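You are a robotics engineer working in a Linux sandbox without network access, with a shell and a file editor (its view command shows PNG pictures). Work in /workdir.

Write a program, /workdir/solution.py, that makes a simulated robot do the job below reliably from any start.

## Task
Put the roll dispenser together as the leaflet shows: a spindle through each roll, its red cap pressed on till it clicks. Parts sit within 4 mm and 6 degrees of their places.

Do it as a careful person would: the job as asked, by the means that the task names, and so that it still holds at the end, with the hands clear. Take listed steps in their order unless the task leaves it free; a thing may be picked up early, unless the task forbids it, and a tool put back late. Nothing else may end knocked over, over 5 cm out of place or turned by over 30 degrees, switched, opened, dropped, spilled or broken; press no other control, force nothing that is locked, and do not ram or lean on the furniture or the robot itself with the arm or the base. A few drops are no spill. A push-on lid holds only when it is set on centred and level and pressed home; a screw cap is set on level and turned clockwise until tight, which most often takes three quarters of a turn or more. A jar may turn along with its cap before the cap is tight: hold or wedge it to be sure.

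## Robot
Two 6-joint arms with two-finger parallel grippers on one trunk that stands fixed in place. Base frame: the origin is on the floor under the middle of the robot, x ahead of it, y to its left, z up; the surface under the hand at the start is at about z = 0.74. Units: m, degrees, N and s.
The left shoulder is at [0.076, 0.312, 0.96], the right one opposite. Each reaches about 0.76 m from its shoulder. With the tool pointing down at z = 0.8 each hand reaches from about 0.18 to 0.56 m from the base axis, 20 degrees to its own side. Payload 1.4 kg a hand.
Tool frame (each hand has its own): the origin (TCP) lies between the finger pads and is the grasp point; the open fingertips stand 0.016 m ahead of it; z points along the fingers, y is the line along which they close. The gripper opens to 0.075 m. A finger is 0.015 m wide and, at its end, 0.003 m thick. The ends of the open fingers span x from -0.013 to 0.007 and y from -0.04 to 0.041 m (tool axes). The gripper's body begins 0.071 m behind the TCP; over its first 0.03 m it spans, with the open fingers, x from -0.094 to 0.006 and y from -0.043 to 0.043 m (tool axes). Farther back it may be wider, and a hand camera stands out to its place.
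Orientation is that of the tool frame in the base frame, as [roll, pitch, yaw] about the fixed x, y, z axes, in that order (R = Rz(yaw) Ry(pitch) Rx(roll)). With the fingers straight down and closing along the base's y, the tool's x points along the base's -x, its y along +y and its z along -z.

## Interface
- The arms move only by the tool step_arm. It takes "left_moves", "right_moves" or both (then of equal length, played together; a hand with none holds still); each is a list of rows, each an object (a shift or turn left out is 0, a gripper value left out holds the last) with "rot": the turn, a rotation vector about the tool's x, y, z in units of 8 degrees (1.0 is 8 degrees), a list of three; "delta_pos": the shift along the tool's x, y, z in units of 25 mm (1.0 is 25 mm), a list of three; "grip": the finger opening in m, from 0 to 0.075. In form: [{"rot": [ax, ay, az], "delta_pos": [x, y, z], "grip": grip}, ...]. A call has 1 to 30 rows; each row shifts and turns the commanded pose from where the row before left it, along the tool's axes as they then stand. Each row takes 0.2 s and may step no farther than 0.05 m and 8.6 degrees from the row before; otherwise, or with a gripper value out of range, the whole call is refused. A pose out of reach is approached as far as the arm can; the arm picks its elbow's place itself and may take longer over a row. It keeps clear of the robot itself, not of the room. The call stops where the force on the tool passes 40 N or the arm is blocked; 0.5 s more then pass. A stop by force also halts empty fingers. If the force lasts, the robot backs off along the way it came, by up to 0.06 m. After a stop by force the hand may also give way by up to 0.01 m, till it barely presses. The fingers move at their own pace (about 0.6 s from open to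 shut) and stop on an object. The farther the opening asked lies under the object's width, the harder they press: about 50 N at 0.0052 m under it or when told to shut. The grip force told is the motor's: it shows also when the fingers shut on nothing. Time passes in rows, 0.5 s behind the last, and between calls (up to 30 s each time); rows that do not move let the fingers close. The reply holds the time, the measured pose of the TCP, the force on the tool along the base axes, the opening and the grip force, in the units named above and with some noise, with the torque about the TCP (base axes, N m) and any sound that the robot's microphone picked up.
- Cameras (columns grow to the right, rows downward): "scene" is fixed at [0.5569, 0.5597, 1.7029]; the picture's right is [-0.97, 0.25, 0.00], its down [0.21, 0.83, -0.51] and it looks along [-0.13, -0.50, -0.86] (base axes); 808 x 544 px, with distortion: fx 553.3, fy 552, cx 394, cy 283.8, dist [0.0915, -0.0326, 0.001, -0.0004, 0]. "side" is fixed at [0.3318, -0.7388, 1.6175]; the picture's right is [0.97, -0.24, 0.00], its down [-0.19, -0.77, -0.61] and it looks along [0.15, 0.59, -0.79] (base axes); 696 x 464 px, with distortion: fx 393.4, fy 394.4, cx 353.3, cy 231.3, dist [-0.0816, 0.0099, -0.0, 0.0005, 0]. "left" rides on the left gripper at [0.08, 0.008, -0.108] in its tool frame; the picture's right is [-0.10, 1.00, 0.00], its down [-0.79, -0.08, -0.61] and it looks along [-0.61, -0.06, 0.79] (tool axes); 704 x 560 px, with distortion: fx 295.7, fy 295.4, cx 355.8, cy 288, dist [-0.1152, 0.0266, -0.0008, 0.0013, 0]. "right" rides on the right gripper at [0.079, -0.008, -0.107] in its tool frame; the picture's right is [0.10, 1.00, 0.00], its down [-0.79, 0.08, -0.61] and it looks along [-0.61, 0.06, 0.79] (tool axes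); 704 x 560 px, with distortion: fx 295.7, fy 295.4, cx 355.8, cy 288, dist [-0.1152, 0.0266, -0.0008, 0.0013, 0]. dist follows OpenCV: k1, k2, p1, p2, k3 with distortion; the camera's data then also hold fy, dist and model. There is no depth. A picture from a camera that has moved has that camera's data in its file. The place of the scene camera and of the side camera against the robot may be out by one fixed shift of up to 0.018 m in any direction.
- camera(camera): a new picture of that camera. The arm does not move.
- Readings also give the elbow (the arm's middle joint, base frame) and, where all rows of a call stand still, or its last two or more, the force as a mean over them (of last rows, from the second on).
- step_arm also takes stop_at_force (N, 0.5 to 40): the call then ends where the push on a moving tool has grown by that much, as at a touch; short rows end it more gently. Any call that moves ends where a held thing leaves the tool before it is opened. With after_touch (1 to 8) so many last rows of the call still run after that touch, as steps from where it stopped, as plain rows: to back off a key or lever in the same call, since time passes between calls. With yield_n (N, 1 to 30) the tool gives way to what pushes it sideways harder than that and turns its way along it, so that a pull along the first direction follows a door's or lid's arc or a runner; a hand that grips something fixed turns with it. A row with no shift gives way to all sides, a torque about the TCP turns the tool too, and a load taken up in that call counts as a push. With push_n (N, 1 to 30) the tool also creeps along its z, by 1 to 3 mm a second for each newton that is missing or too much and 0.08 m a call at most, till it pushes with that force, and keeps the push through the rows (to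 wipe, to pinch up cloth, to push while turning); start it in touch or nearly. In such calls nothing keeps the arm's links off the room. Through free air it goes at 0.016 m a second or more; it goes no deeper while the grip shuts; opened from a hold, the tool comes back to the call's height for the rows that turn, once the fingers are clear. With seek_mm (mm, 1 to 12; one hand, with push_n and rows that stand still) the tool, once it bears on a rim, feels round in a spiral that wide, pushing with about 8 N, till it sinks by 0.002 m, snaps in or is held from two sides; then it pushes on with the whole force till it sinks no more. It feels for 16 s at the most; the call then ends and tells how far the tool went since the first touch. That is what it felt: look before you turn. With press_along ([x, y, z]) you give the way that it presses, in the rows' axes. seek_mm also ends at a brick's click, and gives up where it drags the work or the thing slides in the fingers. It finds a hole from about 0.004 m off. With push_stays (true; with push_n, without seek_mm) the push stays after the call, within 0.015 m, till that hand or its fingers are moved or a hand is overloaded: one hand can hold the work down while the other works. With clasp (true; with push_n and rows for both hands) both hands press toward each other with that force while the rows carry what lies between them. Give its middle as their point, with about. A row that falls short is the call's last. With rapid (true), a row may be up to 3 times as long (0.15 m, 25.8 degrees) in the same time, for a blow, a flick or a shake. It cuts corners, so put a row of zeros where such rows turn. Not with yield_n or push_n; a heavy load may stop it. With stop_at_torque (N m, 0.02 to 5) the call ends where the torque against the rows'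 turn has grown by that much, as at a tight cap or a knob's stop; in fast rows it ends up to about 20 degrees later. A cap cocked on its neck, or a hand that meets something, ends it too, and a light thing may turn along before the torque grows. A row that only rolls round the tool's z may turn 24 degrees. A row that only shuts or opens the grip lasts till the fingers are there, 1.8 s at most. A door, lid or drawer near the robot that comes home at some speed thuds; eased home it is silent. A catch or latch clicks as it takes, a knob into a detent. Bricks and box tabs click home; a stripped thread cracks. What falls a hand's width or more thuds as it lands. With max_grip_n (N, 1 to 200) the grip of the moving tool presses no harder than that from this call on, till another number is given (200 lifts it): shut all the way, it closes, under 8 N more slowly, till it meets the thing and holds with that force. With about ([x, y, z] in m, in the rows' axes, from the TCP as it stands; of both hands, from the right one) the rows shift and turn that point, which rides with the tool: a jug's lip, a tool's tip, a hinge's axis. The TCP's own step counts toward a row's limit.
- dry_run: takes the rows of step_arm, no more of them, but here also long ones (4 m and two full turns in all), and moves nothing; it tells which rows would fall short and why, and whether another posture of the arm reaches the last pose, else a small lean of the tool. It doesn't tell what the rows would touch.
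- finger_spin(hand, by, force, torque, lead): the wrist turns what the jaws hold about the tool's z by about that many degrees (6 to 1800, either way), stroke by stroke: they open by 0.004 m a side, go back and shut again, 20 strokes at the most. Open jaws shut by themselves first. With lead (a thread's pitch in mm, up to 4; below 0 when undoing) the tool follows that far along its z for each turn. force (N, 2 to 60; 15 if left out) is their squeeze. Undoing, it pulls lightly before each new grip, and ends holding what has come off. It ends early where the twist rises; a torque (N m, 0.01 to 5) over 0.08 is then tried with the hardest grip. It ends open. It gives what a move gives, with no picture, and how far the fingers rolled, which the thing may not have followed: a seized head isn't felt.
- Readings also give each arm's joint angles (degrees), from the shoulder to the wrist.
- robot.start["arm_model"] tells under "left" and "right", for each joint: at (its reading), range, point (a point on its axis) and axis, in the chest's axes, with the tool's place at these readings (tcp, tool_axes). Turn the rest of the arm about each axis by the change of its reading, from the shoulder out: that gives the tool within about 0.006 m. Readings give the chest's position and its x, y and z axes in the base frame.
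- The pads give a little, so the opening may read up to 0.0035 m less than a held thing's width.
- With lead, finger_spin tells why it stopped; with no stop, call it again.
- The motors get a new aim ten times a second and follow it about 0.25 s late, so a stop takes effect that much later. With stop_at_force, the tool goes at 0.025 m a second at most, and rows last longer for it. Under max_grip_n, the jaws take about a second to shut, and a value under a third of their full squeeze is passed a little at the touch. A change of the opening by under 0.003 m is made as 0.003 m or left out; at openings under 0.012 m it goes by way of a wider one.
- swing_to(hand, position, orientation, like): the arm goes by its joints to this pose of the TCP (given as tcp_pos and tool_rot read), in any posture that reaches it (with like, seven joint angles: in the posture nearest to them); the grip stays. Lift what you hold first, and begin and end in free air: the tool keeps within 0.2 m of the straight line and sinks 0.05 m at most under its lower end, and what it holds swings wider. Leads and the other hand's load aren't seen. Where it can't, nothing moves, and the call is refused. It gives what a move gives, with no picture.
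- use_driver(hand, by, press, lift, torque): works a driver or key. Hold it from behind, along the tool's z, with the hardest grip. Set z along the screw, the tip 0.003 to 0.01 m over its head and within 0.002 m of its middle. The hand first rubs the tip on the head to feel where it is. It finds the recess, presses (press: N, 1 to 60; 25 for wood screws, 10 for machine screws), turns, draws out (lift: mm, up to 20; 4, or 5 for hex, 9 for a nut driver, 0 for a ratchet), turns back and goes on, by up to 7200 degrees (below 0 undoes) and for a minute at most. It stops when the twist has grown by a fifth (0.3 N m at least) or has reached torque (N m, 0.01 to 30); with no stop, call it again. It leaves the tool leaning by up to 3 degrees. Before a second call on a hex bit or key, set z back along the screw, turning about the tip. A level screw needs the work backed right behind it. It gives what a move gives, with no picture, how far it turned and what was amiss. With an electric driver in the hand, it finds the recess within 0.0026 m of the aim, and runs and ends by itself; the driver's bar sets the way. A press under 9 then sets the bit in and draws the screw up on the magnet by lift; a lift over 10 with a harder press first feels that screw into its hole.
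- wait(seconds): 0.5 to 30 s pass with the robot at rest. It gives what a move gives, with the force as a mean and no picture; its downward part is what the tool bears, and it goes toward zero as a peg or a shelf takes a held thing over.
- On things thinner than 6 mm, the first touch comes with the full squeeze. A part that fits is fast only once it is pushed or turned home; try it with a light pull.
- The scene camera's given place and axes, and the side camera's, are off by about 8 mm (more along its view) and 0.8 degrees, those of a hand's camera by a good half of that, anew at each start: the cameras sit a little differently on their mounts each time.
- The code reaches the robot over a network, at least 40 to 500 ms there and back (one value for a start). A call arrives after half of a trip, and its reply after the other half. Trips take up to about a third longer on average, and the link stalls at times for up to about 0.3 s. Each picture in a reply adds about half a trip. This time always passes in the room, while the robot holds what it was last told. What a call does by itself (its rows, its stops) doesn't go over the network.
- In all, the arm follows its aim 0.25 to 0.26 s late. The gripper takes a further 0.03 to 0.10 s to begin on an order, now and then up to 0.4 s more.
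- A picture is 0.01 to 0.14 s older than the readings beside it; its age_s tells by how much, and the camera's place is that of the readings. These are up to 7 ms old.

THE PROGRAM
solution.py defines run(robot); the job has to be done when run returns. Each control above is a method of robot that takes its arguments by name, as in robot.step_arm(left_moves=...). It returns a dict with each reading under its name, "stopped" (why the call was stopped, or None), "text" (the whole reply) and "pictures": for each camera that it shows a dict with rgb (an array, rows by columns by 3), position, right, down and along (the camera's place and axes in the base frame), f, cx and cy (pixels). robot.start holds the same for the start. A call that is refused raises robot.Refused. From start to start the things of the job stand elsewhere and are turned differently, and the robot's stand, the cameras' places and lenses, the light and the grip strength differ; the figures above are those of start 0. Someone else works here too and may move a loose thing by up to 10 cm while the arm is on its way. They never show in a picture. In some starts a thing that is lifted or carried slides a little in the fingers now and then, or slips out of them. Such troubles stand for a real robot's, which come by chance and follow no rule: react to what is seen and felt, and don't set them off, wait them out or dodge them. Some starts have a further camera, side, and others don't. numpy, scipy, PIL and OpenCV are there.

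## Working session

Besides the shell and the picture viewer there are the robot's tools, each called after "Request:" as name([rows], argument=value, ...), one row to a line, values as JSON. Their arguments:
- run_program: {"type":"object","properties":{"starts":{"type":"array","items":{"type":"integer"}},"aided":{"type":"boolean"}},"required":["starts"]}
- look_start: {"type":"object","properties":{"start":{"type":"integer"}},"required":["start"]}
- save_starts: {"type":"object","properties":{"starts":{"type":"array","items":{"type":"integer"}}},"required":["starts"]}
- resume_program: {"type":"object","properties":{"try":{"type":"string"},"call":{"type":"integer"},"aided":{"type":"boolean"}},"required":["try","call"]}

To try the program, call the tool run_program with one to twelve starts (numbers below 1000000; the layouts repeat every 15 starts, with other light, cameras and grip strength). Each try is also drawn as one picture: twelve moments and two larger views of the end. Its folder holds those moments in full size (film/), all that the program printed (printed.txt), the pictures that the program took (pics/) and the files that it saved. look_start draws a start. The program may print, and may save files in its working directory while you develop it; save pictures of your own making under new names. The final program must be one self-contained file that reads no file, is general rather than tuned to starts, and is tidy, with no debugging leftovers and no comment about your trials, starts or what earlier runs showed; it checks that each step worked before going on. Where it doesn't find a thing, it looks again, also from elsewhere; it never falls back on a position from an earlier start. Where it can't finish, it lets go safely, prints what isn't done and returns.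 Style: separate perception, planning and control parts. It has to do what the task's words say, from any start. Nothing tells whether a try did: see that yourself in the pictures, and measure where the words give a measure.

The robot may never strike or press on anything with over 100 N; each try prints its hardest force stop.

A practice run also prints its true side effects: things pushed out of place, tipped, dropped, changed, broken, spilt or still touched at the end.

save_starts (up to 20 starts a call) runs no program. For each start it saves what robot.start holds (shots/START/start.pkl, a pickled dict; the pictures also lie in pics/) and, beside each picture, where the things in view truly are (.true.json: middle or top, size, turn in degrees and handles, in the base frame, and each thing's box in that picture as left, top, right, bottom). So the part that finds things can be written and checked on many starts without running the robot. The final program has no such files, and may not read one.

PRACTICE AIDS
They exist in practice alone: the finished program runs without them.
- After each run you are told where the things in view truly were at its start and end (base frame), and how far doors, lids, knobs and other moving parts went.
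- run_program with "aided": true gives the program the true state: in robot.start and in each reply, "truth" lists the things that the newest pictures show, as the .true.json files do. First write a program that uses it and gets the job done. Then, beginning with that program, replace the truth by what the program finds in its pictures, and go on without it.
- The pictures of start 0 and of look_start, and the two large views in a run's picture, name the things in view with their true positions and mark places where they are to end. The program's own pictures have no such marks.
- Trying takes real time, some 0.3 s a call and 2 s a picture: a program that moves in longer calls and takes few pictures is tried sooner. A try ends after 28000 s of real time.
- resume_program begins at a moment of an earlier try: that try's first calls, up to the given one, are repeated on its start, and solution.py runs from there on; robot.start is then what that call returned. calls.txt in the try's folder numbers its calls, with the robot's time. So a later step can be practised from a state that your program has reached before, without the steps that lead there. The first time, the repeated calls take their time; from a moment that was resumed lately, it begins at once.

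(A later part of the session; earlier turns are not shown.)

```bash
cd /workdir && cat src/e_view.py src/f_eyes.py
```

```text
# ======================================================================================
# Perception: fitting a shape to a picture
# ======================================================================================
Sighting = namedtuple('Sighting', 'pose weights rest count matched coloured evidence share')


class View:
    """One picture: its lens, maps of how well each pixel suits each colour, and where the robot hides it."""

    def __init__(self, picture, table_tone=None):
        self.focus = np.array([picture['f'], picture.get('fy', picture['f'])])
        self.centre = np.array([picture['cx'], picture['cy']])
        self.distortion = np.r_[picture.get('dist', []), np.zeros(5)][:5]
        rgb = cv2.GaussianBlur(picture['rgb'].astype(np.float32), (0, 0), 0.7)
        self.size = np.array(rgb.shape[1::-1])
        self.red = rgb[..., 0]
        self.contrast = rgb - 0.6 * rgb.mean(2, keepdims=True)
        red, green, blue = np.log(cv2.GaussianBlur(rgb, (0, 0), 0.7) + 4).transpose(2, 0, 1)
        tones = np.dstack([red - blue, red + blue - 2 * green, (red + green + blue) / 3])
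        self.table_tone = self.find_table(tones, table_tone)
        warm, pink, light = (tones - self.table_tone.astype(np.float32)).transpose(2, 0, 1)
        plain = ramp(warm, 0.05, 0.16) * ramp(warm, 0.75, 0.5) * ramp(np.abs(pink), 0.45, 0.25)
        self.colours = np.array([
            plain * ramp(light, -0.3, 0.1),
            plain * ramp(light, -0.9, -0.5),
            plain,
            ramp(light, -0.35, -0.7) * ramp(np.abs(pink), 0.5, 0.3) * ramp(warm, 0.9, 0.6) * ramp(warm, 0, 0.1),
            ramp(pink, 0.25, 0.55) * ramp(warm, 0.4, 0.7),
            ramp(pink, -0.5, -0.9) * ramp(warm + pink, 0.1, -0.3),
            ramp(warm, 0.5, 0.75) * ramp(pink, 0.35, 0.15) * ramp(warm + pink, 0.2, 0.45),
            ramp(warm, 0.16, 0.08) * ramp(np.abs(pink), 0.16, 0.08) * ramp(light, -0.8, -0.5)])
        self.open = np.pad(np.ones(self.size[::-1] - 8, np.uint8), 4)

    @staticmethod
    def find_table(tones, guess):
        """The table is the bluest large surface."""
        tones = tones[::4, ::4].reshape(-1, 3)
        tones = tones[tones[:, 2] > 3.7]
        tone = np.median(tones[tones[:, 0] <= np.percentile(tones[:, 0], 12)], 0) if guess is None else guess
        for _ in range(3):
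            near = norm(tones[:, :2] - tone[:2], axis=1) < 0.07
            if near.mean() > 0.04:
                tone = np.median(tones[near], 0)
        return tone

    def project(self, points):
        """Pixels of points in the camera's frame; far outside the picture for what the lens can't see."""
        flat = points[..., :2] / np.maximum(points[..., 2:], 1e-3)
        x, y = flat[..., :1], flat[..., 1:]
        k1, k2, p1, p2, k3 = self.distortion
        r2 = np.minimum(x * x + y * y, 3.0)
        bent = flat * (1 + r2 * (k1 + r2 * (k2 + r2 * k3)) + 2 * (p1 * y + p2 * x)) + r2 * (p2, p1)
        return bent * self.focus + self.centre

    def cover(self, points, margin=3):
        """Marks the convex hull of the points as hidden."""
        points = points[points[:, 2] > 0.02]
        if len(points) > 2:
            hull = cv2.convexHull(np.clip(self.project(points), -3000, 3000).astype(np.int32))
            cv2.fillConvexPoly(self.open, hull, 0)
            cv2.polylines(self.open, [hull], True, 0, 2 * margin + 1)

    def index(self, pixels):
        pixels = np.clip(pixels + 0.5, 0, self.size - 1).astype(np.int32)
        return pixels[..., 1], pixels[..., 0]

    def shows(self, pixels):
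        return self.open[self.index(pixels)] > 0

    def suits(self, pixels, colour):
        return self.colours[(colour, *self.index(pixels))]

    def redness(self, pixels):
        return self.red[self.index(pixels)] + 1

    def sample(self, pixels):
        pixels = pixels.astype(np.float32)
        return cv2.remap(self.contrast, pixels, None, cv2.INTER_LINEAR, borderMode=cv2.BORDER_REPLICATE)


class Fitter:
    """Finds the pose, in the camera's frame, that lays a shape's edges on those of a picture."""

    def __init__(self, view, shape, others=()):
        self.view, self.shape, self.others = view, shape, others
        self.random, self.whole = np.random.default_rng(0), 1

    def in_plain_view(self, points):
        plain = self.view.shows(self.view.project(points))
        for shape, other in self.others:
            back = inverse(other)
            plain &= ~shape.hides(apply(back, points), back[:3, 3], 2 * MM)
        return plain

    def shows_patch(self, T, number):
        points, colour = self.shape.patches[number]
        pixels = self.view.project(apply(T, points))
        return (self.view.suits(pixels, colour) * self.view.shows(pixels)).mean() > 0.4

    def visible(self, T):
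        """The edges that neither point at the camera nor lie behind other things."""
        eye = inverse(T)[:3, 3]
        edges = self.shape.outline(eye)
        keep = norm(np.cross(edges.tangent, unit(edges.point - eye)), axis=1) > 0.3
        self.whole = keep.sum()
        for shape, other in self.others:
            back = inverse(other)
            keep[keep] = ~shape.hides(apply(back @ T, edges.point[keep]), back[:3, 3], 0.0)
        return subset(edges, keep & (apply(T, edges.point)[:, 2] > 0.03))

    def laid(self, edges, T):
        """Pixels, outward normals, the pixels' change with a twist, and pixels to a metre."""
        points = apply(T, edges.point)
        pixels = self.view.project(points)
        lens = (self.view.project(points[:, None] + 1e-5 * np.eye(3)) - pixels[:, None]).transpose(0, 2, 1) / 1e-5
        along = unit(np.einsum('nij,nj->ni', lens, edges.tangent @ T[:3, :3].T))
        normals = along[:, ::-1] * (-1, 1)
        facing = np.einsum('ni,nij,nj->n', normals, lens, edges.outward @ T[:3, :3].T)
        J = np.concatenate([lens, np.cross((points - T[:3, 3])[:, None], lens)], 2)
        return pixels, normals * np.where(facing < 0, -1, 1)[:, None], J, self.view.focus[0] / points[:, 2]

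    def scatter(self, T, cov):
        """Tries many poses drawn from the prior, in ever narrower rounds, by the colours along the outline.

        Points that alone pin down some way of moving, as at the end of a long thing, weigh the more.
        """
        view, edges = self.view, self.visible(T)
        edges = subset(edges, (np.abs(view.project(apply(T, edges.point)) - view.centre) < view.size * 0.6).all(1))
        rim = edges.outward.any(1)
        edges = subset(edges, np.argsort(self.random.random(len(rim)) * np.where(rim, 1, 3))[:180])
        if len(edges.point) < 8:
            return T
        rim = edges.outward.any(1)
        values, vectors = np.linalg.eigh(cov)
        root = vectors * np.sqrt(np.maximum(values, 0))
        centre, width = np.zeros(6), 1.3
        for _ in range(6):
            pixels, normals, J, scale = self.laid(edges, nudged(T, root @ centre))
            across = np.einsum('ni,nik->nk', normals, J @ root)
            blur = width * np.percentile(norm(across, axis=1), 80)
            if blur < 0.9:
                break
            weight = (across @ np.linalg.inv(across.T @ across + 30 * np.eye(6)) * across).sum(1)
            weight = 0.6 * weight / weight.sum() + 0.4 / len(weight)
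            draws = self.random.normal(size=(1500 if blur > 6 else 500, 6)) * width
            tried = pixels + (draws @ (J @ root).reshape(-1, 6).T).reshape(len(draws), -1, 2)
            step = normals * np.clip(np.minimum(blur / 2, 4 * MM * scale), 2, 8)[:, None]
            gain = rim * (view.suits(tried - step, edges.colour) - view.suits(tried + step, edges.colour))
            if blur < 8:
                jump = np.abs(view.sample(tried + 1.2 * normals) - view.sample(tried - 1.2 * normals)).sum(2)
                gain = gain + 0.6 * jump / (jump + 15)
            score = (gain * view.shows(tried)) @ weight - 0.002 * ((centre + draws) ** 2).sum(1)
            best = np.argsort(-score)[:8]
            best = best[norm((tried[best] - tried[best[0]]).mean(1), axis=1) < blur / 2]
            centre, width = centre + draws[best].mean(0), width * 0.42
        return nudged(T, root @ centre)

    def find_edges(self, edges, pixels, normals, reach):
        """How far along each normal the likeliest edge lies, and how clear it is."""
        offsets = np.arange(-reach - 1, reach + 1.01, 0.5)
        line = pixels[:, None] + normals[:, None] * offsets[:, None]
        aside = (normals[:, ::-1] * (1, -1))[:, None]
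        profile = sum(self.view.sample(line + k * aside) for k in (-1, 0, 1)) / 3
        slope = norm(profile[:, 2:] - profile[:, :-2], axis=2)
        middle, line, offsets = slope[:, 1:-1], line[:, 2:-2], offsets[2:-2]
        colour, step = edges.colour[:, None], 2 * normals[:, None]
        sides = self.view.suits(line - step, colour) - self.view.suits(line + step, colour)
        score = middle / (middle + 4) * (1 + 0.7 * sides * edges.outward.any(1)[:, None])
        score *= np.exp(-(offsets / reach) ** 2) * ((middle >= slope[:, 2:]) & (middle > slope[:, :-2]) & (middle > 1.8))
        rows, best = np.arange(len(pixels)), score.argmax(1)
        a, b, c = (slope[rows, best + k] for k in range(3))
        return offsets[best] + 0.25 * (a - c) / np.minimum(a - 2 * b + c, -1e-6), (score.max(1) > 0) * np.minimum(b / 6, 1)

    def fit(self, expected, cov, floor=spread(0.25, 0.1)):
        """The sighting nearest to the expected pose, or None where too little of the shape is in view."""
        cov = cov + spread(0.3, 0.15)
        T, stiffness = self.scatter(expected, cov), np.linalg.inv(cov)
        for turn_number, reach in enumerate((4, 3, 2, 2)):
            if turn_number % 2 == 0:
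                edges = self.visible(T)
                edges = subset(edges, self.view.shows(self.view.project(apply(T, edges.point))))
                if len(edges.point) < 10:
                    return None
            pixels, normals, J, scale = self.laid(edges, T)
            J = np.einsum('ni,nik->nk', normals, J)
            offsets, clear = self.find_edges(edges, pixels, normals, reach)
            noise = 0.5 * np.sqrt(max(1.0, clear.sum() / 50))
            step, strayed = np.zeros(6), twist_between(expected, T)
            for _ in range(5):
                weight = clear / (1 + ((offsets - J @ step) / (0.35 * reach)) ** 2) ** 2 / noise ** 2
                step = np.linalg.solve(J.T * weight @ J + stiffness, J.T * weight @ offsets - stiffness @ strayed)
            T = nudged(T, step)
        misses, rim = offsets - J @ step, edges.outward.any(1)
        swell = rim * np.hypot(0.3, 0.25 * MM * scale)
        packed = np.linalg.qr(np.c_[J, swell, misses] * np.sqrt(weight)[:, None], mode='r')[:6]
        A, bias, rest = packed[:, :6], packed[:, 6], packed[:, 7]
        whiten = np.linalg.inv(np.linalg.cholesky(np.eye(6) + np.outer(bias, bias) + A @ floor @ A.T))
        hits = (clear > 0) & (np.abs(misses) < 1.1)
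        inside = self.view.suits(pixels - 2.5 * normals, edges.colour)[rim]
        return Sighting(T, whiten @ A, whiten @ rest, len(hits), hits.mean(), inside.mean() if rim.any() else 0.0,
                        (clear * hits).sum() - 0.6 * (~hits).sum(), len(hits) / self.whole)


# ======================================================================================
# Perception: finding and following the things
# ======================================================================================
# Things that look like no other, and so can show where a camera stands.
LANDMARKS = ('frame', *ROLLS, 'bar')
# Parts of these larger things can be taken for the thing, so they have to be found first.
MISTAKABLE = {'white roll': ['frame'], 'bar': ['frame', 'rest'], **dict.fromkeys(SPINDLES, ['frame', 'rest', 'bar'])}
SEARCH_YAWS = {'leaflet': range(-140, -39, 2), **dict.fromkeys(('rest', *SPINDLES), range(0, 360, 4)),
               **dict.fromkeys(('frame', 'bar', *ROLLS), range(0, 180, 4)), **dict.fromkeys(CAPS, range(0, 180, 10))}


class Sweep:
    """Searches the whole table, as one picture shows it, for a shape's colours."""
    STEP = 0.004
    XS, YS = np.arange(0.0, 1.1, STEP), np.arange(-1.1, 1.1, STEP)
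    GRID = np.stack(np.meshgrid(XS, YS, [0.0], indexing='ij'), -1).reshape(-1, 3)

    def __init__(self, view, camera):
        self.view, self.to_camera, self.pixels = view, inverse(camera), {}
        blue = (self.layer(TABLE, BLUE) > 0).reshape(len(self.XS), -1).astype(np.uint8)
        top = self.GRID[cv2.morphologyEx(blue, cv2.MORPH_OPEN, np.ones((7, 7), np.uint8)).ravel() > 0, :2]
        self.low, self.high = (top.min(0), top.max(0)) if len(top) else (np.zeros(2), np.ones(2))
        low, high = np.maximum(self.low - 0.1, (0.12, -0.95)), np.minimum(self.high + 0.1, (0.9, 0.95))
        self.spots = np.flatnonzero(((self.GRID[:, :2] > low) & (self.GRID[:, :2] < high)).all(1))

    def layer(self, height, colour):
        """A plan of the colour at this height: 0.5 where it shows, -0.5 where not, 0 where hidden."""
        height = TABLE + round((height - TABLE) / 0.006) * 0.006
        if height not in self.pixels:
            self.pixels[height] = self.view.index(self.view.project(apply(self.to_camera, self.GRID + EZ * height)))
        return ((self.view.colours[colour] - 0.5) * self.view.open)[self.pixels[height]]

    def offsets(self, points, yaw):
        cells = np.round(points @ turn(EZ * yaw).T / self.STEP).astype(int)
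        return cells[:, 0] * len(self.YS) + cells[:, 1]

    @staticmethod
    def mean(layer, spots, offsets):
        return layer.take(spots + offsets[:, None], mode='clip').mean(0)

    def candidates(self, shape, lie, yaws, count=6):
        patches = [(apply(lie, points), colour) for points, colour in shape.patches]
        layers = [self.layer(points[:, 2].mean(), colour) for points, colour in patches]
        corners = apply(lie, np.vstack(shape.corners))
        low, high, main = corners.min(0) - 0.007, corners.max(0) + 0.007, patches[0][1]
        shares = lattice(*[np.linspace(0, 1, 7)] * 2, [0])
        ring = low + shares[(shares[:, :2] % 1 == 0).any(1)] * (high - low)
        around = np.minimum(self.layer(TABLE, main), self.layer(min(high[2] - 0.007, TABLE + 0.05), main))
        size = (high - low)[:2]
        stride = 2 if size.min() > 0.05 else 1
        spots = self.spots[(self.spots % len(self.YS) % stride == 0) & (self.spots // len(self.YS) % stride == 0)]
        found = []
        for yaw in yaws:
            offsets = [self.offsets(points, yaw) for points, _ in patches]
            left = spots
            for pair in offsets[0][[[1, -2], [2, -1]]]:
                left = left[self.mean(layers[0], left, pair) > 0.1]
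            inside = np.mean([self.mean(layer, left, o) for layer, o in zip(layers, offsets)], 0)
            score = 2 * inside if patches[-1][1] == BLUE else inside - self.mean(around, left, self.offsets(ring, yaw))
            found += [(score[k], left[k], yaw) for k in np.argsort(-score)[:30] if score[k] > 0.3]
< truncated lines 264-280 >
...s for the others, and returns those that it saw.

        A thing that is wanted or should show, but isn't seen at its place, is searched for, too.
        """
        belief, camera = self.belief, f'camera {name}'
        self.place_camera(name, picture, tool)
        view = View(picture, self.table_tone.get(name))
        self.table_tone[name] = view.table_tone
        if name in HANDS and name not in self.calibrated and not belief.load(name):
            self.calibrate(name, view)
        self.cover_robot(view, camera)
        before = belief.snapshot()
        seen, amiss = self.follow_all(view, camera, wanted)
        if self.is_astray(seen, amiss):
            belief.restore(before)
            belief.loosen(*((f'joints {name}', np.eye(6) * (1.5 * DEG) ** 2) if name in HANDS else (camera, spread(6, 0.6))))
            seen, amiss = self.follow_all(view, camera, wanted)
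            if self.is_astray(seen, amiss):
                belief.restore(before)
                return set()
        self.note_absences(view, camera, seen)
        if belief.known() and min(self.doubt(thing, camera) for thing in belief.known()) > 0.015:
            return seen
        sweep = Sweep(view, belief.pose(camera))
        for thing in THINGS:
            sought = thing not in belief.parent or thing in amiss and belief.parent[thing] in (None, 'rest')
            if sought and self.search(thing, sweep, camera):
                seen.add(thing)
        if name == 'scene':
            belief.table_top = sweep.low, sweep.high
        for cap in seen.intersection(CAPS):
            if belief.parent[cap] is None:
                self.tell_ends(cap, view, camera)
        return seen

    def place_camera(self, name, picture, tool):
        belief, camera = self.belief, f'camera {name}'
        axes = np.c_[picture['right'], picture['down'], picture['along']]
        given = pose(picture['position'], Rotation.from_matrix(axes).as_matrix())
        if name not in HANDS:
            if not belief.knows(camera):
                belief.put(camera, None, given, spread(10, 0.8))
        elif name in self.given_mount:
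            belief.set_reading(name, given @ inverse(self.given_mount[name]))
        else:
            self.given_mount[name] = inverse(tool) @ given
            belief.put(camera, name, self.given_mount[name], spread(4.5, 0.4))

    def calibrate(self, hand, view):
        belief, camera = self.belief, f'camera {hand}'
        sighting = Fitter(view, FingerEdges(belief.opening[hand])).fit(*belief.expected(hand, camera), spread(0.3, 0.3))
        if sighting and sighting.matched > 0.7:
            belief.learn(hand, camera, sighting)
            self.calibrated.add(hand)

    def cover_robot(self, view, camera):
        belief = self.belief
        to_camera = inverse(belief.pose(camera))
        for corners in mount_shape().corners:
            view.cover(apply(to_camera, lattice(*np.linspace(corners.min(0), corners.max(0), 8).T)))
        for hand in HANDS:
            own = camera == f'camera {hand}'
            for corners in belief.gripper(hand).corners[:-1 if own else None]:
                points = np.vstack([corners, (corners[:, None] + corners).reshape(-1, 3) / 2])
                view.cover(apply(to_camera @ belief.pose(hand), points))
            if not own:
                centres = belief.balls(hand, belief.joints(hand))
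                balls = apply(to_camera, centres[:, None] + ARM_RADIUS * unit(lattice(*[(-1, 0, 1)] * 3)))
                for pair in zip(balls, balls[1:]):
                    view.cover(np.vstack(pair))

    def fitter(self, thing, view, camera, shape=None):
        """Given a shape for the thing with all that it bears, that hides nothing of it."""
        belief = self.belief
        to_camera = inverse(belief.pose(camera))
        others = [name for name in belief.known() if name != thing and not (shape and belief.parent[name] == thing)]
        return Fitter(view, shape or belief.shapes[thing], [(belief.shapes[name], to_camera @ belief.pose(name)) for name in others])

    def whole_shape(self, thing):
        """The frame moves with the parts on it; the rest is searched for once, while the spindles lie on it."""
        belief = self.belief
        parts = [(belief.shapes[name], belief.local[name]) for name in belief.children(thing)]
        return rest_shape(True) if thing == 'rest' else Assembly(belief.shapes[thing], parts)

    def doubt(self, thing, camera):
        return np.sqrt(np.trace(self.belief.expected(thing, camera)[1][:3, :3]))

    def follow_all(self, view, camera, wanted):
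        """Returns the things that were seen, and those that should have been."""
        belief, seen = self.belief, set()
        things = [thing for thing in belief.known() if self.is_in_view(thing, view, camera)]
        due = [thing for thing in things if thing != 'rest' and (thing in wanted or self.should_show(thing, view, camera))]

        def rank(thing):
            if thing not in LANDMARKS:
                return 1 + (thing in ('leaflet', 'rest'))
            sighting = self.sight(thing, view, camera, False)
            return -sighting.matched ** 2 * sighting.share * (1.5 if thing == 'frame' else 1) if sighting else 0
        things.sort(key=rank)
        for may_have_moved, thing in itertools.product((False, True), things):
            if thing not in seen and belief.knows(thing) and (seen or thing in LANDMARKS or self.doubt(thing, camera) < 0.012):
                if self.follow(thing, view, camera, may_have_moved):
                    seen.add(thing)
        return seen, set(due) - seen

    @staticmethod
    def is_astray(seen, amiss):
        """Where most things fail to show, the camera's place is wrong rather than theirs."""
        return len(amiss & {*ROLLS, *CAPS}) > max(1, len(seen & {'frame', *ROLLS, *CAPS}))

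    def is_in_view(self, thing, view, camera):
        belief = self.belief
        if belief.parent[thing] in HANDS:
            return thing not in SPINDLES or camera != f'camera {belief.parent[thing]}'
        points = np.vstack([points for points, _ in belief.shapes[thing].patches])
        return view.shows(view.project(apply(belief.relative(thing, camera)[0], points))).any()

    def sight(self, thing, view, camera, may_have_moved):
        """A believable sighting of a known thing near its place, or None."""
        belief = self.belief
        expected, cov = belief.expected(thing, camera)
        axes = twist_turn((inverse(belief.pose(camera)) @ belief.pose(belief.parent[thing]))[:3, :3])
        fitter = self.fitter(thing, view, camera, self.whole_shape(thing) if may_have_moved and thing == 'frame' else None)
        sighting = fitter.fit(expected, cov + axes @ belief.play(thing, may_have_moved) @ axes.T, self.floor(thing))
        strict = may_have_moved or belief.parent[thing] not in HANDS and self.doubt(thing, camera) > 0.01
        return sighting if self.believable(sighting, strict) else None

    def follow(self, thing, view, camera, may_have_moved):
        """Returns whether it saw the thing; a poor match at the old place yields to a good one nearby."""
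        belief = self.belief
        sighting = self.sight(thing, view, camera, may_have_moved)
        if sighting is None:
            return False
        if not may_have_moved and belief.parent[thing] is None and thing in LANDMARKS and sighting.matched < 0.72:
            rival = self.sight(thing, view, camera, True)
            if rival and rival.matched > sighting.matched + 0.1 and norm((rival.pose - sighting.pose)[:3, 3]) > 0.004:
                return False
        play = belief.play(thing, may_have_moved)
        belief.loosen(thing, play)
        if belief.surprise(thing, camera, sighting) > 22:
            belief.loosen(thing, -play)
            return False
        belief.learn(thing, camera, sighting)
        return True

    @staticmethod
    def believable(sighting, strict):
        if sighting is None or sighting.coloured < (0.35 if sighting.matched > 0.8 else 0.55):
            return False
        if strict:
            return sighting.matched > 0.64 and sighting.count >= 30 and sighting.share > 0.4
        return sighting.matched > 0.5 and sighting.count >= 20

    @staticmethod
    def floor(thing):
        """The least error of a sighting; the leaflet's sheet is only roughly known."""
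        return spread(6, 1.5) if thing == 'leaflet' else spread(0.25, 0.1)

    def should_show(self, thing, view, camera):
        points = apply(self.belief.relative(thing, camera)[0], self.belief.shapes[thing].patches[0][0])
        return self.fitter(thing, view, camera).in_plain_view(points).mean() > 0.7

    def note_absences(self, view, camera, seen):
        """Forgets a thing whose place shows empty; a part on the frame only after several such pictures."""
        belief = self.belief
        for thing in belief.known():
            parent = belief.parent.get(thing)
            if thing in seen:
                self.absences[thing] = 0
            elif belief.knows(thing) and thing != 'rest' and (parent in (None, 'rest') or parent in seen):
                self.absences[thing] += self.is_gone(thing, view, camera)
                if self.absences[thing] > (2 if parent == 'frame' else 0):
                    self.absences[thing] = 0
                    belief.forget(thing)

    def is_gone(self, thing, view, camera):
        """Whether a thing's place lies in plain view and shows neither its colour nor its edges."""
        fitter, (expected, cov) = self.fitter(thing, view, camera), self.belief.expected(thing, camera)
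        deviation = np.sqrt(np.diag(cov)[:3])
        points, colour = fitter.shape.patches[0]
        points = apply(expected, points)
        plain = fitter.in_plain_view(points)
        if norm(deviation) > 0.02 or plain.mean() < 0.5:
            return False
        shifts = lattice((-2, -1, 0, 1, 2), (-2, -1, 0, 1, 2), [0]) * deviation
        if view.suits(view.project(points[plain] + shifts[:, None]), colour).mean(1).max() > 0.45:
            return False
        sighting = fitter.fit(expected, cov)
        return sighting is not None and sighting.matched < 0.7

    def places(self, thing, sweep):
        """Groups of poses at which a thing may lie, the likeliest first."""
        belief = self.belief
        if not all(map(belief.knows, MISTAKABLE.get(thing, ()))):
            return
        lies = [stance(thing)]
        if thing in SPINDLES:
            yield from ([T] for T in belief.pose('rest') @ REST_SLOTS if not self.is_taken(thing, T, False))
            lies.append(pose(EZ * TABLE) @ REST_SLOTS[1])
        quarters = 4 if thing in ('frame', *CAPS) else 1
        for k, lie in enumerate(lies):
            for place in sweep.candidates(self.whole_shape(thing), lie, np.array(SEARCH_YAWS[thing]) * DEG):
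                if not self.is_taken(thing, place, k == 0):
                    yield [nudged(place, np.r_[0, 0, 0, EZ * quarter * np.pi / 2]) for quarter in range(quarters)]

    def search(self, thing, sweep, camera):
        belief, before = self.belief, self.belief.snapshot()
        for group in self.places(thing, sweep):
            found = [self.try_place(thing, T, sweep.view, camera) for T in group]
            if any(found):
                sighting, T = max(filter(None, found), key=lambda entry: entry[0].evidence)
                belief.forget(thing)
                belief.put(thing, None, T, lying(60, 30))
                belief.learn(thing, camera, sighting)
                for spindle, slot in zip(SPINDLES, REST_SLOTS) if thing == 'rest' else ():
                    belief.put(spindle, 'rest', slot, spread((2, 0.7, 0.7), 0.3))
                return True
        belief.restore(before)
        return False

    def try_place(self, thing, T, view, camera):
        """A good sighting near a pose on the table, and that pose bettered; or None."""
        belief = self.belief
        for _ in range(2):
            belief.put(thing, None, T, lying(8, 20 if thing in CAPS else 5))
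            fitter = self.fitter(thing, view, camera, self.whole_shape(thing))
            sighting = fitter.fit(*self.around(thing, camera), self.floor(thing))
            if sighting is None or sighting.matched < 0.35:
                return None
            seen = belief.pose(camera) @ sighting.pose
            T = nudged(T, twist_between(T, seen) * (1, 1, 0, 0, 0, 1))
            least = 0.64 if thing in ('frame', 'rest') else 0.7
            if self.believable(sighting, True) and sighting.matched > least and sighting.matched * sighting.share > 0.42:
                whole = thing not in SPINDLES or fitter.shows_patch(sighting.pose, 1)
                return (sighting, T) if whole and not self.is_taken(thing, seen, T[2, 3] < stance(thing)[2, 3] + 0.005) else None
        return None

    def around(self, thing, camera):
        """The pose to fit a candidate from: its place in the picture is known, its tilt and distance less so."""
        expected, cov = self.belief.expected(thing, camera)
        ray = unit(expected[:3, 3])
        across = np.c_[np.eye(3) - np.outer(ray, ray), np.zeros((3, 3))]
        cov = cov - cov @ across.T @ np.linalg.solve(across @ cov @ across.T + np.eye(3) * 0.008 ** 2, across @ cov)
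        return expected, cov

    def is_taken(self, thing, T, on_table=True):
        """Whether another thing fills that place or, for a thing that is to lie on the table, the room under it."""
        belief = self.belief
        points = apply(T, belief.shapes[thing].patches[0][0])
        levels = [points, points * (1, 1, 0) + EZ * (TABLE + 0.004)] if on_table else [points]
        others = [name for name in belief.known() if thing not in (name, belief.parent[name]) and (on_table or name != 'rest')]
        return any((belief.shapes[name].distance(apply(inverse(belief.pose(name)), level)) < 0.006).mean() > 0.4
                   for name in others for level in levels)

    def tell_ends(self, cap, view, camera):
        """The bore is darker than the rim round it; the closed end is even."""
        belief = self.belief
        T = belief.relative(cap, camera)[0]
        slant = -unit(T[:3, 3]) @ T[:3, 0]
        bore_size = abs(slant) * 0.012 * view.focus[0] / T[2, 3]
        ring = np.array([turn(EX * angle) @ EY for angle in np.arange(12) * np.pi / 6])
        middle, rim = (apply(T, EX * np.sign(slant) * CAP_HALF + ring * radius) for radius in (0.002, 0.01))
        if bore_size > 3.5 and self.fitter(cap, view, camera).in_plain_view(middle).all():
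            ratio = np.median(view.redness(view.project(middle))) / np.median(view.redness(view.project(rim)))
            vote = (ramp(ratio, 0.85, 0.72) - 0.7 * ramp(ratio, 0.86, 0.94)) * ramp(bore_size, 3, 8)
            belief.mouth_votes[cap] += vote * np.sign(slant)
            if belief.mouth_votes[cap] < 0:
                belief.mouth_votes[cap] *= -1
                belief.local[cap] = belief.local[cap] @ HALF_TURN
```

```bash
cd /workdir && sed -n 115,165p src/c_shape.py; echo ......; sed -n 52,80p src/f_eyes.py; cat src/g_plan.py
```

```text
        enter = np.where(slope <= -1e-9, cut, 0).max(2)
        leave = np.where(slope > -1e-9, cut, 1).min(2)
        hidden[hidden] = (np.maximum(enter, 0) < leave).any(1)
        return hidden

    def outline(self, eye):
        """The edge points that show from the eye; outward leads off their colour, and is zero for mere folds."""
        point, tangent, n1, n2, away, colour = self.creases
        view = unit(eye - point)
        facing = np.sort(np.c_[(view * n1).sum(1), (view * n2).sum(1)])
        rim = facing[:, 0] < 0
        seen = np.where(rim, facing[:, 1] > 0.05, (facing[:, 0] > 0.1) & (colour != DARK) & (colour != STEEL))
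        parts = [(point[seen], tangent[seen], (unit(n1 + n2) * rim[:, None] + away)[seen], colour[seen])]
        for centres, axis, radius, colour in self.tubes:
            toward = eye - centres[0] - axis * (axis @ (eye - centres[0]))
            ratio = radius / norm(toward)
            for sign in (1, -1) if ratio < 0.9 else ():
                out = ratio * unit(toward) + sign * np.sqrt(1 - ratio ** 2) * np.cross(axis, unit(toward))
                same = np.ones((len(centres), 1))
                parts.append((centres + radius * out, same * axis, same * out, np.full(len(centres), colour)))
        edges = Outline(*(np.concatenate(c) for c in zip(*parts)))
        return subset(edges, ~self.hides(edges.point, eye))


def subset(edges, keep):
    return Outline(*(column[keep] for column in edges))


class Assembly:
    """A shape with the parts that sit on it, given as (shape, pose)."""

    def __init__(self, base, parts):
        self.parts, self.patches, self.corners = [(base, np.eye(4)), *parts], base.patches, base.corners

    def outline(self, eye):
        outlines = []
        for part in self.parts:
            shape, T = part
            point, tangent, outward, colour = shape.outline(apply(inverse(T), eye))
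            edges = Outline(apply(T, point), tangent @ T[:3, :3].T, outward @ T[:3, :3].T, colour)
            for other, back in [(other[0], inverse(other[1])) for other in self.parts if other is not part]:
                edges = subset(edges, ~other.hides(apply(back, edges.point), apply(back, eye), 0.0))
            outlines.append(edges)
        return Outline(*map(np.concatenate, zip(*outlines)))


UPRIGHT = turn(EY * -np.pi / 2)
CRADLES = (0.076, 0.016, -0.044)
AXIS_HEIGHT, WALL, PLATE_TOP, PEG_ROW = 0.0355, 0.113, 0.013, -0.089
REST_SLOTS = [pose((0.011, y, 0.021)) for y in (-0.06, 0.0, 0.06)]
SPINDLE_HALF, KNOB_FACE, CAP_HALF = 0.133, 0.111, 0.012
......
        found = []
        for yaw in yaws:
            offsets = [self.offsets(points, yaw) for points, _ in patches]
            left = spots
            for pair in offsets[0][[[1, -2], [2, -1]]]:
                left = left[self.mean(layers[0], left, pair) > 0.1]
            inside = np.mean([self.mean(layer, left, o) for layer, o in zip(layers, offsets)], 0)
            score = 2 * inside if patches[-1][1] == BLUE else inside - self.mean(around, left, self.offsets(ring, yaw))
            found += [(score[k], left[k], yaw) for k in np.argsort(-score)[:30] if score[k] > 0.3]
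        chosen = []
        for score, spot, yaw in sorted(found, reverse=True):
            if len(chosen) < count and all(norm(self.GRID[spot] - p) > np.clip(0.4 * size.min(), 0.025, 0.05) for p, _ in chosen):
                chosen.append((self.GRID[spot], yaw))
        return [flat_pose(*p, yaw) @ lie for p, yaw in chosen]


class Eyes:
    """Brings each new picture into the belief."""

    def __init__(self, belief):
        self.belief = belief
        self.given_mount, self.table_tone, self.calibrated = {}, {}, set()
        self.absences = dict.fromkeys(THINGS, 0)

    def see(self, name, picture, tool=None, wanted=()):
        """Follows the known things, searches for the others, and returns those that it saw.

        A thing that is wanted or should show, but isn't seen at its place, is searched for, too.
        """
# ======================================================================================
# Planning: clearance and ways through the air
# ======================================================================================
FAR = 0.03
HAND_BALLS = ((-0.044, 0, -0.08), (0.06, 0, -0.11))


@functools.lru_cache(maxsize=None)
def hand_skin():
    """Points on the shut hand, the way that each goes as it opens, and the margin that each keeps."""
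    shape = gripper_shape(20)
    fine, coarse = shape.skin(5 * MM), shape.skin(16 * MM)
    points = np.vstack([fine[fine[:, 2] > -0.025], coarse[coarse[:, 2] <= -0.025]])
    points = np.vstack([points[shape.distance(points) > -1 * MM], WRIST_IN_TOOL])
    way = np.outer(np.sign(points[:, 1]) * (points[:, 2] > -0.06), EY / 2)
    return points - 0.02 * way, way, np.r_[0.007 * ramp(-points[:-1, 2], 0.0, 0.07), 0.055]


@functools.lru_cache(maxsize=None)
def thing_skin(shape):
    return shape.skin(0.016 if min(shape.high - shape.low) > 0.05 else 0.01)


class Space:
    """The table, the known things and the other arm at each of the given postures, as obstacles for one hand."""

    def __init__(self, belief, hand, skip=(), postures=()):
        self.belief, self.hand, other = belief, hand, OTHER[hand]
        solids = [(belief.shapes[name], belief.pose(name), 0.015 if name == 'leaflet' else 0.0)
                  for name in belief.known() if name not in skip and belief.parent[name] != hand]
        solids.append((mount_shape(), np.eye(4), 0.0))
        solids += [(belief.gripper(other), belief.tool_at(other, q), 0.008) for q in postures]
        self.arm = np.reshape([belief.balls(other, q) for q in postures], (-1, 3))
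        self.hands = np.reshape([apply(belief.tool_at(other, q), HAND_BALLS) for q in postures], (-1, 3))
        self.solids = [(shape, inverse(T), margin) for shape, T, margin in solids]
        boxes = np.array([apply(T, lattice(*zip(s.low - margin, s.high + margin))) for s, T, margin in solids])
        self.lows, self.highs = boxes.min(1), boxes.max(1)

    def gaps(self, poses, points, margins=0.0, table=1.0, far=FAR):
        """For each pose, how far its points stay from everything (far at most); table scales the height."""
        poses = np.reshape(poses, (-1, 4, 4))
        world = poses[:, :3, :3] @ points.T + poses[:, :3, 3:]
        margins = np.broadcast_to(margins, len(points))
        gaps = np.minimum((world[:, 2] - TABLE - margins).min(1) * table, far)
        low, high = world - margins - far, world + margins + far
        overlap = (low.min((0, 2)) < self.highs) & (high.max((0, 2)) > self.lows)
        for k in np.flatnonzero(overlap.all(1)):
            shape, back, margin = self.solids[k]
            near = ((low < self.highs[k, :, None]) & (high > self.lows[k, :, None])).all(1) & (gaps[:, None] > 0)
            which, point = np.nonzero(near)
            if len(which):
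                np.minimum.at(gaps, which, shape.distance(apply(back, world[which, :, point])) - margins[point] - margin)
        for centre in self.arm:
            if norm(np.clip(centre, low.min((0, 2)), high.max((0, 2))) - centre) < ARM_RADIUS:
                gaps = np.minimum(gaps, (norm(world - centre[:, None], axis=1) - margins).min(1) - ARM_RADIUS - 0.01)
        return gaps

    def hand_gaps(self, tools, opening, table=1.0, far=FAR):
        points, way, margins = hand_skin()
        return self.gaps(tools, points + opening * way, margins, table, far)

    def moving_gaps(self, joints, opening):
        """The same at these joint angles, for the hand, what it holds, and its arm against the other one."""
        belief, load = self.belief, self.belief.load(self.hand)
        tools = np.array([belief.tool_at(self.hand, q) for q in joints])
        gaps = self.hand_gaps(tools, opening)
        if load:
            gaps = np.minimum(gaps, self.gaps(tools @ belief.local[load], thing_skin(belief.shapes[load])))
        arms = np.array([belief.balls(self.hand, q) for q in joints])
        apart = norm(arms[:, :, None] - np.vstack([self.arm, self.hands]), axis=3).min((1, 2), initial=1.0)
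        return np.minimum(gaps, apart - 2 * ARM_RADIUS - 0.01)


def joint_line(a, b, step=4 * DEG):
    return np.linspace(a, b, int(np.abs((b - a) * (1.3, 1.3, 1, 1, 1, 0.7)).max() / step) + 2)[1:]


def plan_way(belief, hand, goal, opening):
    """Joint angles to go through toward the goal, over the things; None if there is no clear way."""
    space, start = Space(belief, hand, postures=[belief.joints(OTHER[hand])]), belief.joints(hand)

    def raised(q, angle):
        q = q + np.array([0, -1.2, 0.2, 1, 0, 0]) * angle * DEG
        q[3] = min(q[3], JOINT_HIGH[3] - 3 * DEG + belief.local[f'joints {hand}'][3])
        return q
    ends, best = space.moving_gaps([start, goal], opening), (-np.inf, None)
    if ends[1] < min(ends[0], 0):
        return None
    for up, down in sorted(itertools.product((0, 6, 14, 26), repeat=2), key=sum):
        corners = [start] + [raised(q, angle) for q, angle in ((start, up), (goal, down)) if angle] + [goal]
        way = np.vstack([joint_line(a, b) for a, b in zip(corners, corners[1:])])
        steps = np.arange(len(way))
        needed = np.minimum(np.minimum(ends[0] + 2 * MM * steps, ends[1] + 2 * MM * steps[::-1]) - 3 * MM, 0.025)
        found = space.moving_gaps(way, opening)
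        if (found >= needed).all():
            return corners[1:]
        if (found >= np.minimum(needed, 0.008)).all() and (found - needed).min() > best[0]:
            best = (found - needed).min(), corners[1:]
    return best[1]


def plan_view(belief, hands, targets, rays, distances, postures=()):
    """A hand and a pose of its tool from which its camera sees the targets, the first along one of the rays."""
    rolls = np.array([turn(EZ * roll * DEG) for roll in range(0, 360, 20)])
    aims = np.array([facing(unit((u, v, 1))).T for u, v in ((0, -0.5), (0, -0.25), (0.5, -0.45), (-0.5, -0.45))])
    turns = (np.array([facing(ray) for ray in rays])[:, None, None] @ rolls[:, None] @ aims).reshape(len(rays), -1, 3, 3)
    cameras = np.tile(np.eye(4), (len(distances), *turns.shape[:2], 1, 1))
    cameras[..., :3, :3] = turns
    cameras[..., :3, 3] = targets[0] - np.multiply.outer(distances, rays)[:, :, None]
    cameras = cameras.reshape(-1, 4, 4)
    points = (targets - cameras[:, None, :3, 3]) @ cameras[:, :3, :3]
    u, v = np.abs(points[..., 0] / points[..., 2]), points[..., 1] / points[..., 2]
    hidden = (points[..., 2] < 0.05) | (u > 1.05) | (v < -0.9) | (v > np.maximum(u - 0.5, -0.2))
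    entries = []
    for hand in hands:
        tools = cameras @ inverse(belief.local[f'camera {hand}'])
        q, room = belief.joints_for(hand, tools)
        costs = 6 * hidden.mean(1) + 2 * ramp(room, 12 * DEG, 2 * DEG) + 0.5 * norm(q - belief.joints(hand), axis=1)
        space = Space(belief, hand, postures=postures)
        for k in [k for k in np.argsort(costs) if room[k] > 2 * DEG][:150]:
            if space.moving_gaps([q[k]], OPEN)[0] > 0.025:
                entries.append((costs[k], hand, tools[k]))
                break
    return min(entries, key=lambda entry: entry[0])[1:] if entries else None


def facing(ray):
    """A rotation that turns z into the ray."""
    side = unit(np.cross(ray, EX if abs(ray[0]) < 0.8 else EY))
    return np.c_[side, np.cross(ray, side), ray]


def downward(azimuths, tilts):
    """Rays that slant down by these tilts from the vertical, toward these azimuths."""
    return np.array([turn(EZ * azimuth) @ turn(EY * -tilt * DEG) @ -EZ for azimuth in azimuths for tilt in tilts])


# ======================================================================================
# Planning: grasps
# ======================================================================================
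def grasp_pose(along, pitch, flip, depth):
    """The tool in the frame of a long thing that it takes from above; the pitch leans it toward +x."""
    R = turn(EY * pitch) @ turn(EZ * np.pi * flip) @ TOOL_DOWN
    return pose(EX * along - R[:, 2] * depth, R)


def backed(tool, distance):
    """The tool drawn back along its fingers."""
    return tool @ pose(EZ * -distance)


HOVER = 0.065
# One end of a transfer: its choices, each a row of poses of the thing (the first is where the fingers
# close or open), what each choice costs, the fingers' opening, and what may be touched.
Station = namedtuple('Station', 'places costs opening skip')
Grasps = namedtuple('Grasps', 'poses costs')
Choice = namedtuple('Choice', 'cost hand grasp picks')


def tools_at(station, grasps):
    """Tool poses by grasp, choice and step; the last two steps lead away along the fingers."""
    tools = station.places @ np.reshape(grasps, (-1, 1, 1, 4, 4))
    return np.concatenate([tools, backed(tools[:, :, :1], 0.03), backed(tools[:, :, :1], HOVER)], 2)


def reach_costs(belief, hand, tools, leeway):
    room = belief.joints_for(hand, tools)[1].min(-1) + leeway * 2.5 * DEG
    return np.where(room > 2 * DEG, 2 * ramp(room, 10 * DEG, 2 * DEG) ** 2, np.inf)


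def cheapest(space, station, tools, costs, limit, leeway):
    """The cost and number of the station's best choice, with its clearance counted in."""
    best, order = (np.inf, None), np.argsort(costs)
    for batch in np.split(order, range(6, len(order), 6)):
        batch = batch[costs[batch] < min(limit, best[0] - 0.5)]
        if not len(batch):
            break
        gaps = space.hand_gaps(tools[batch, 0], station.opening, 2.5, 0.008) + leeway * 2 * MM
        for k, gap in sorted(zip(batch, gaps), key=lambda entry: costs[entry[0]] + narrowness(entry[1])):
            if costs[k] + narrowness(gap) < min(limit, best[0]):
                gap = min(gap, space.hand_gaps(tools[k, 1:], station.opening, 2.5, 0.008).min() + leeway * 2 * MM)
                best = min(best, (costs[k] + narrowness(gap), k), key=lambda entry: entry[0])
    return best


def narrowness(gap):
    return 3 * ramp(gap, 6.5 * MM, 1.5 * MM) ** 2 if gap > 1.5 * MM else np.inf


def choose_grasp(belief, hands, grasps, stations, leeway=False, enough=8):
    """The hand, the grasp and the choice at each station that cost the least together, or None.

    With leeway, the margins that a first plan keeps may be used up.
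    """
    entries, best = [], Choice(np.inf, None, None, None)
    tools = [tools_at(station, grasps.poses) for station in stations]
    for hand in hands:
        costs = [station.costs + reach_costs(belief, hand, T, leeway) for station, T in zip(stations, tools)]
        spaces = [Space(belief, hand, station.skip) for station in stations]
        bounds = grasps.costs + sum(c.min(1) for c in costs)
        entries += [(bounds[g], g, hand, costs, spaces) for g in np.flatnonzero(np.isfinite(bounds))]
    for total, g, hand, costs, spaces in sorted(entries, key=lambda entry: entry[0])[:80]:
        enough -= best.hand is not None
        if total >= best.cost - 0.1 or enough < 0:
            break
        picks = []
        for station, T, c, space in zip(stations, tools, costs, spaces):
            if total < best.cost:
                total -= c[g].min()
                cost, k = cheapest(space, station, T[g], c[g], best.cost - total, leeway)
                total, picks = total + cost, picks + [k]
        if total < best.cost:
            best = Choice(total, hand, grasps.poses[g], picks)
    return best if best.hand else None


def one_grasp(grasp):
    return Grasps(grasp[None], np.zeros(1))


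def keep_grasp(belief, hand, grasp, stations):
    return choose_grasp(belief, [hand], one_grasp(grasp), stations, leeway=True)


def grasps_of(alongs, pitches, depth, along_unit=30):
    """All grasps at these places (mm) and pitches (degrees); those in the middle and upright cost least."""
    table = lattice(alongs, pitches, (0, 1))
    poses = np.array([grasp_pose(along * MM, pitch * DEG, flip, depth) for along, pitch, flip in table])
    return Grasps(poses, (table[:, 0] / along_unit) ** 2 + (table[:, 1] / 30) ** 2)


def usual_grasps(grasps):
    """The cheapest grasp of each orientation."""
    poses = grasps.poses[np.argsort(grasps.costs)]
    return poses[np.sort(np.unique(poses[:, :3, :3].round(3) + 0.0, axis=0, return_index=True)[1])]


def round_station(rows, costs, opening, skip, most_lean, lifts=(0,)):
    """Any of these rows of poses, with the hand leaning sideways by up to so many degrees, if need be a little high."""
    table = lattice(range(len(rows)), np.linspace(-1, 1, 2 * (most_lean // 6) + 1) * most_lean, lifts)
    places = [shifted(np.array(rows[int(k)]) @ spun(EX * lean * DEG), EZ * lift * MM) for k, lean, lift in table]
    costs = np.array(costs)[table[:, 0].astype(int)] + 2 * (table[:, 1] / max(most_lean, 1)) ** 2 + (table[:, 2] / 4) ** 2
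    return Station(np.array(places), costs, opening, skip)


def upright_grasp(local):
    """The tool as seen from the round thing in it, rolled about the thing's axis till it stands above."""
    grasp = inverse(local)
    return spun(EX * -np.arctan2(grasp[1, 2], -grasp[2, 2])) @ grasp
```

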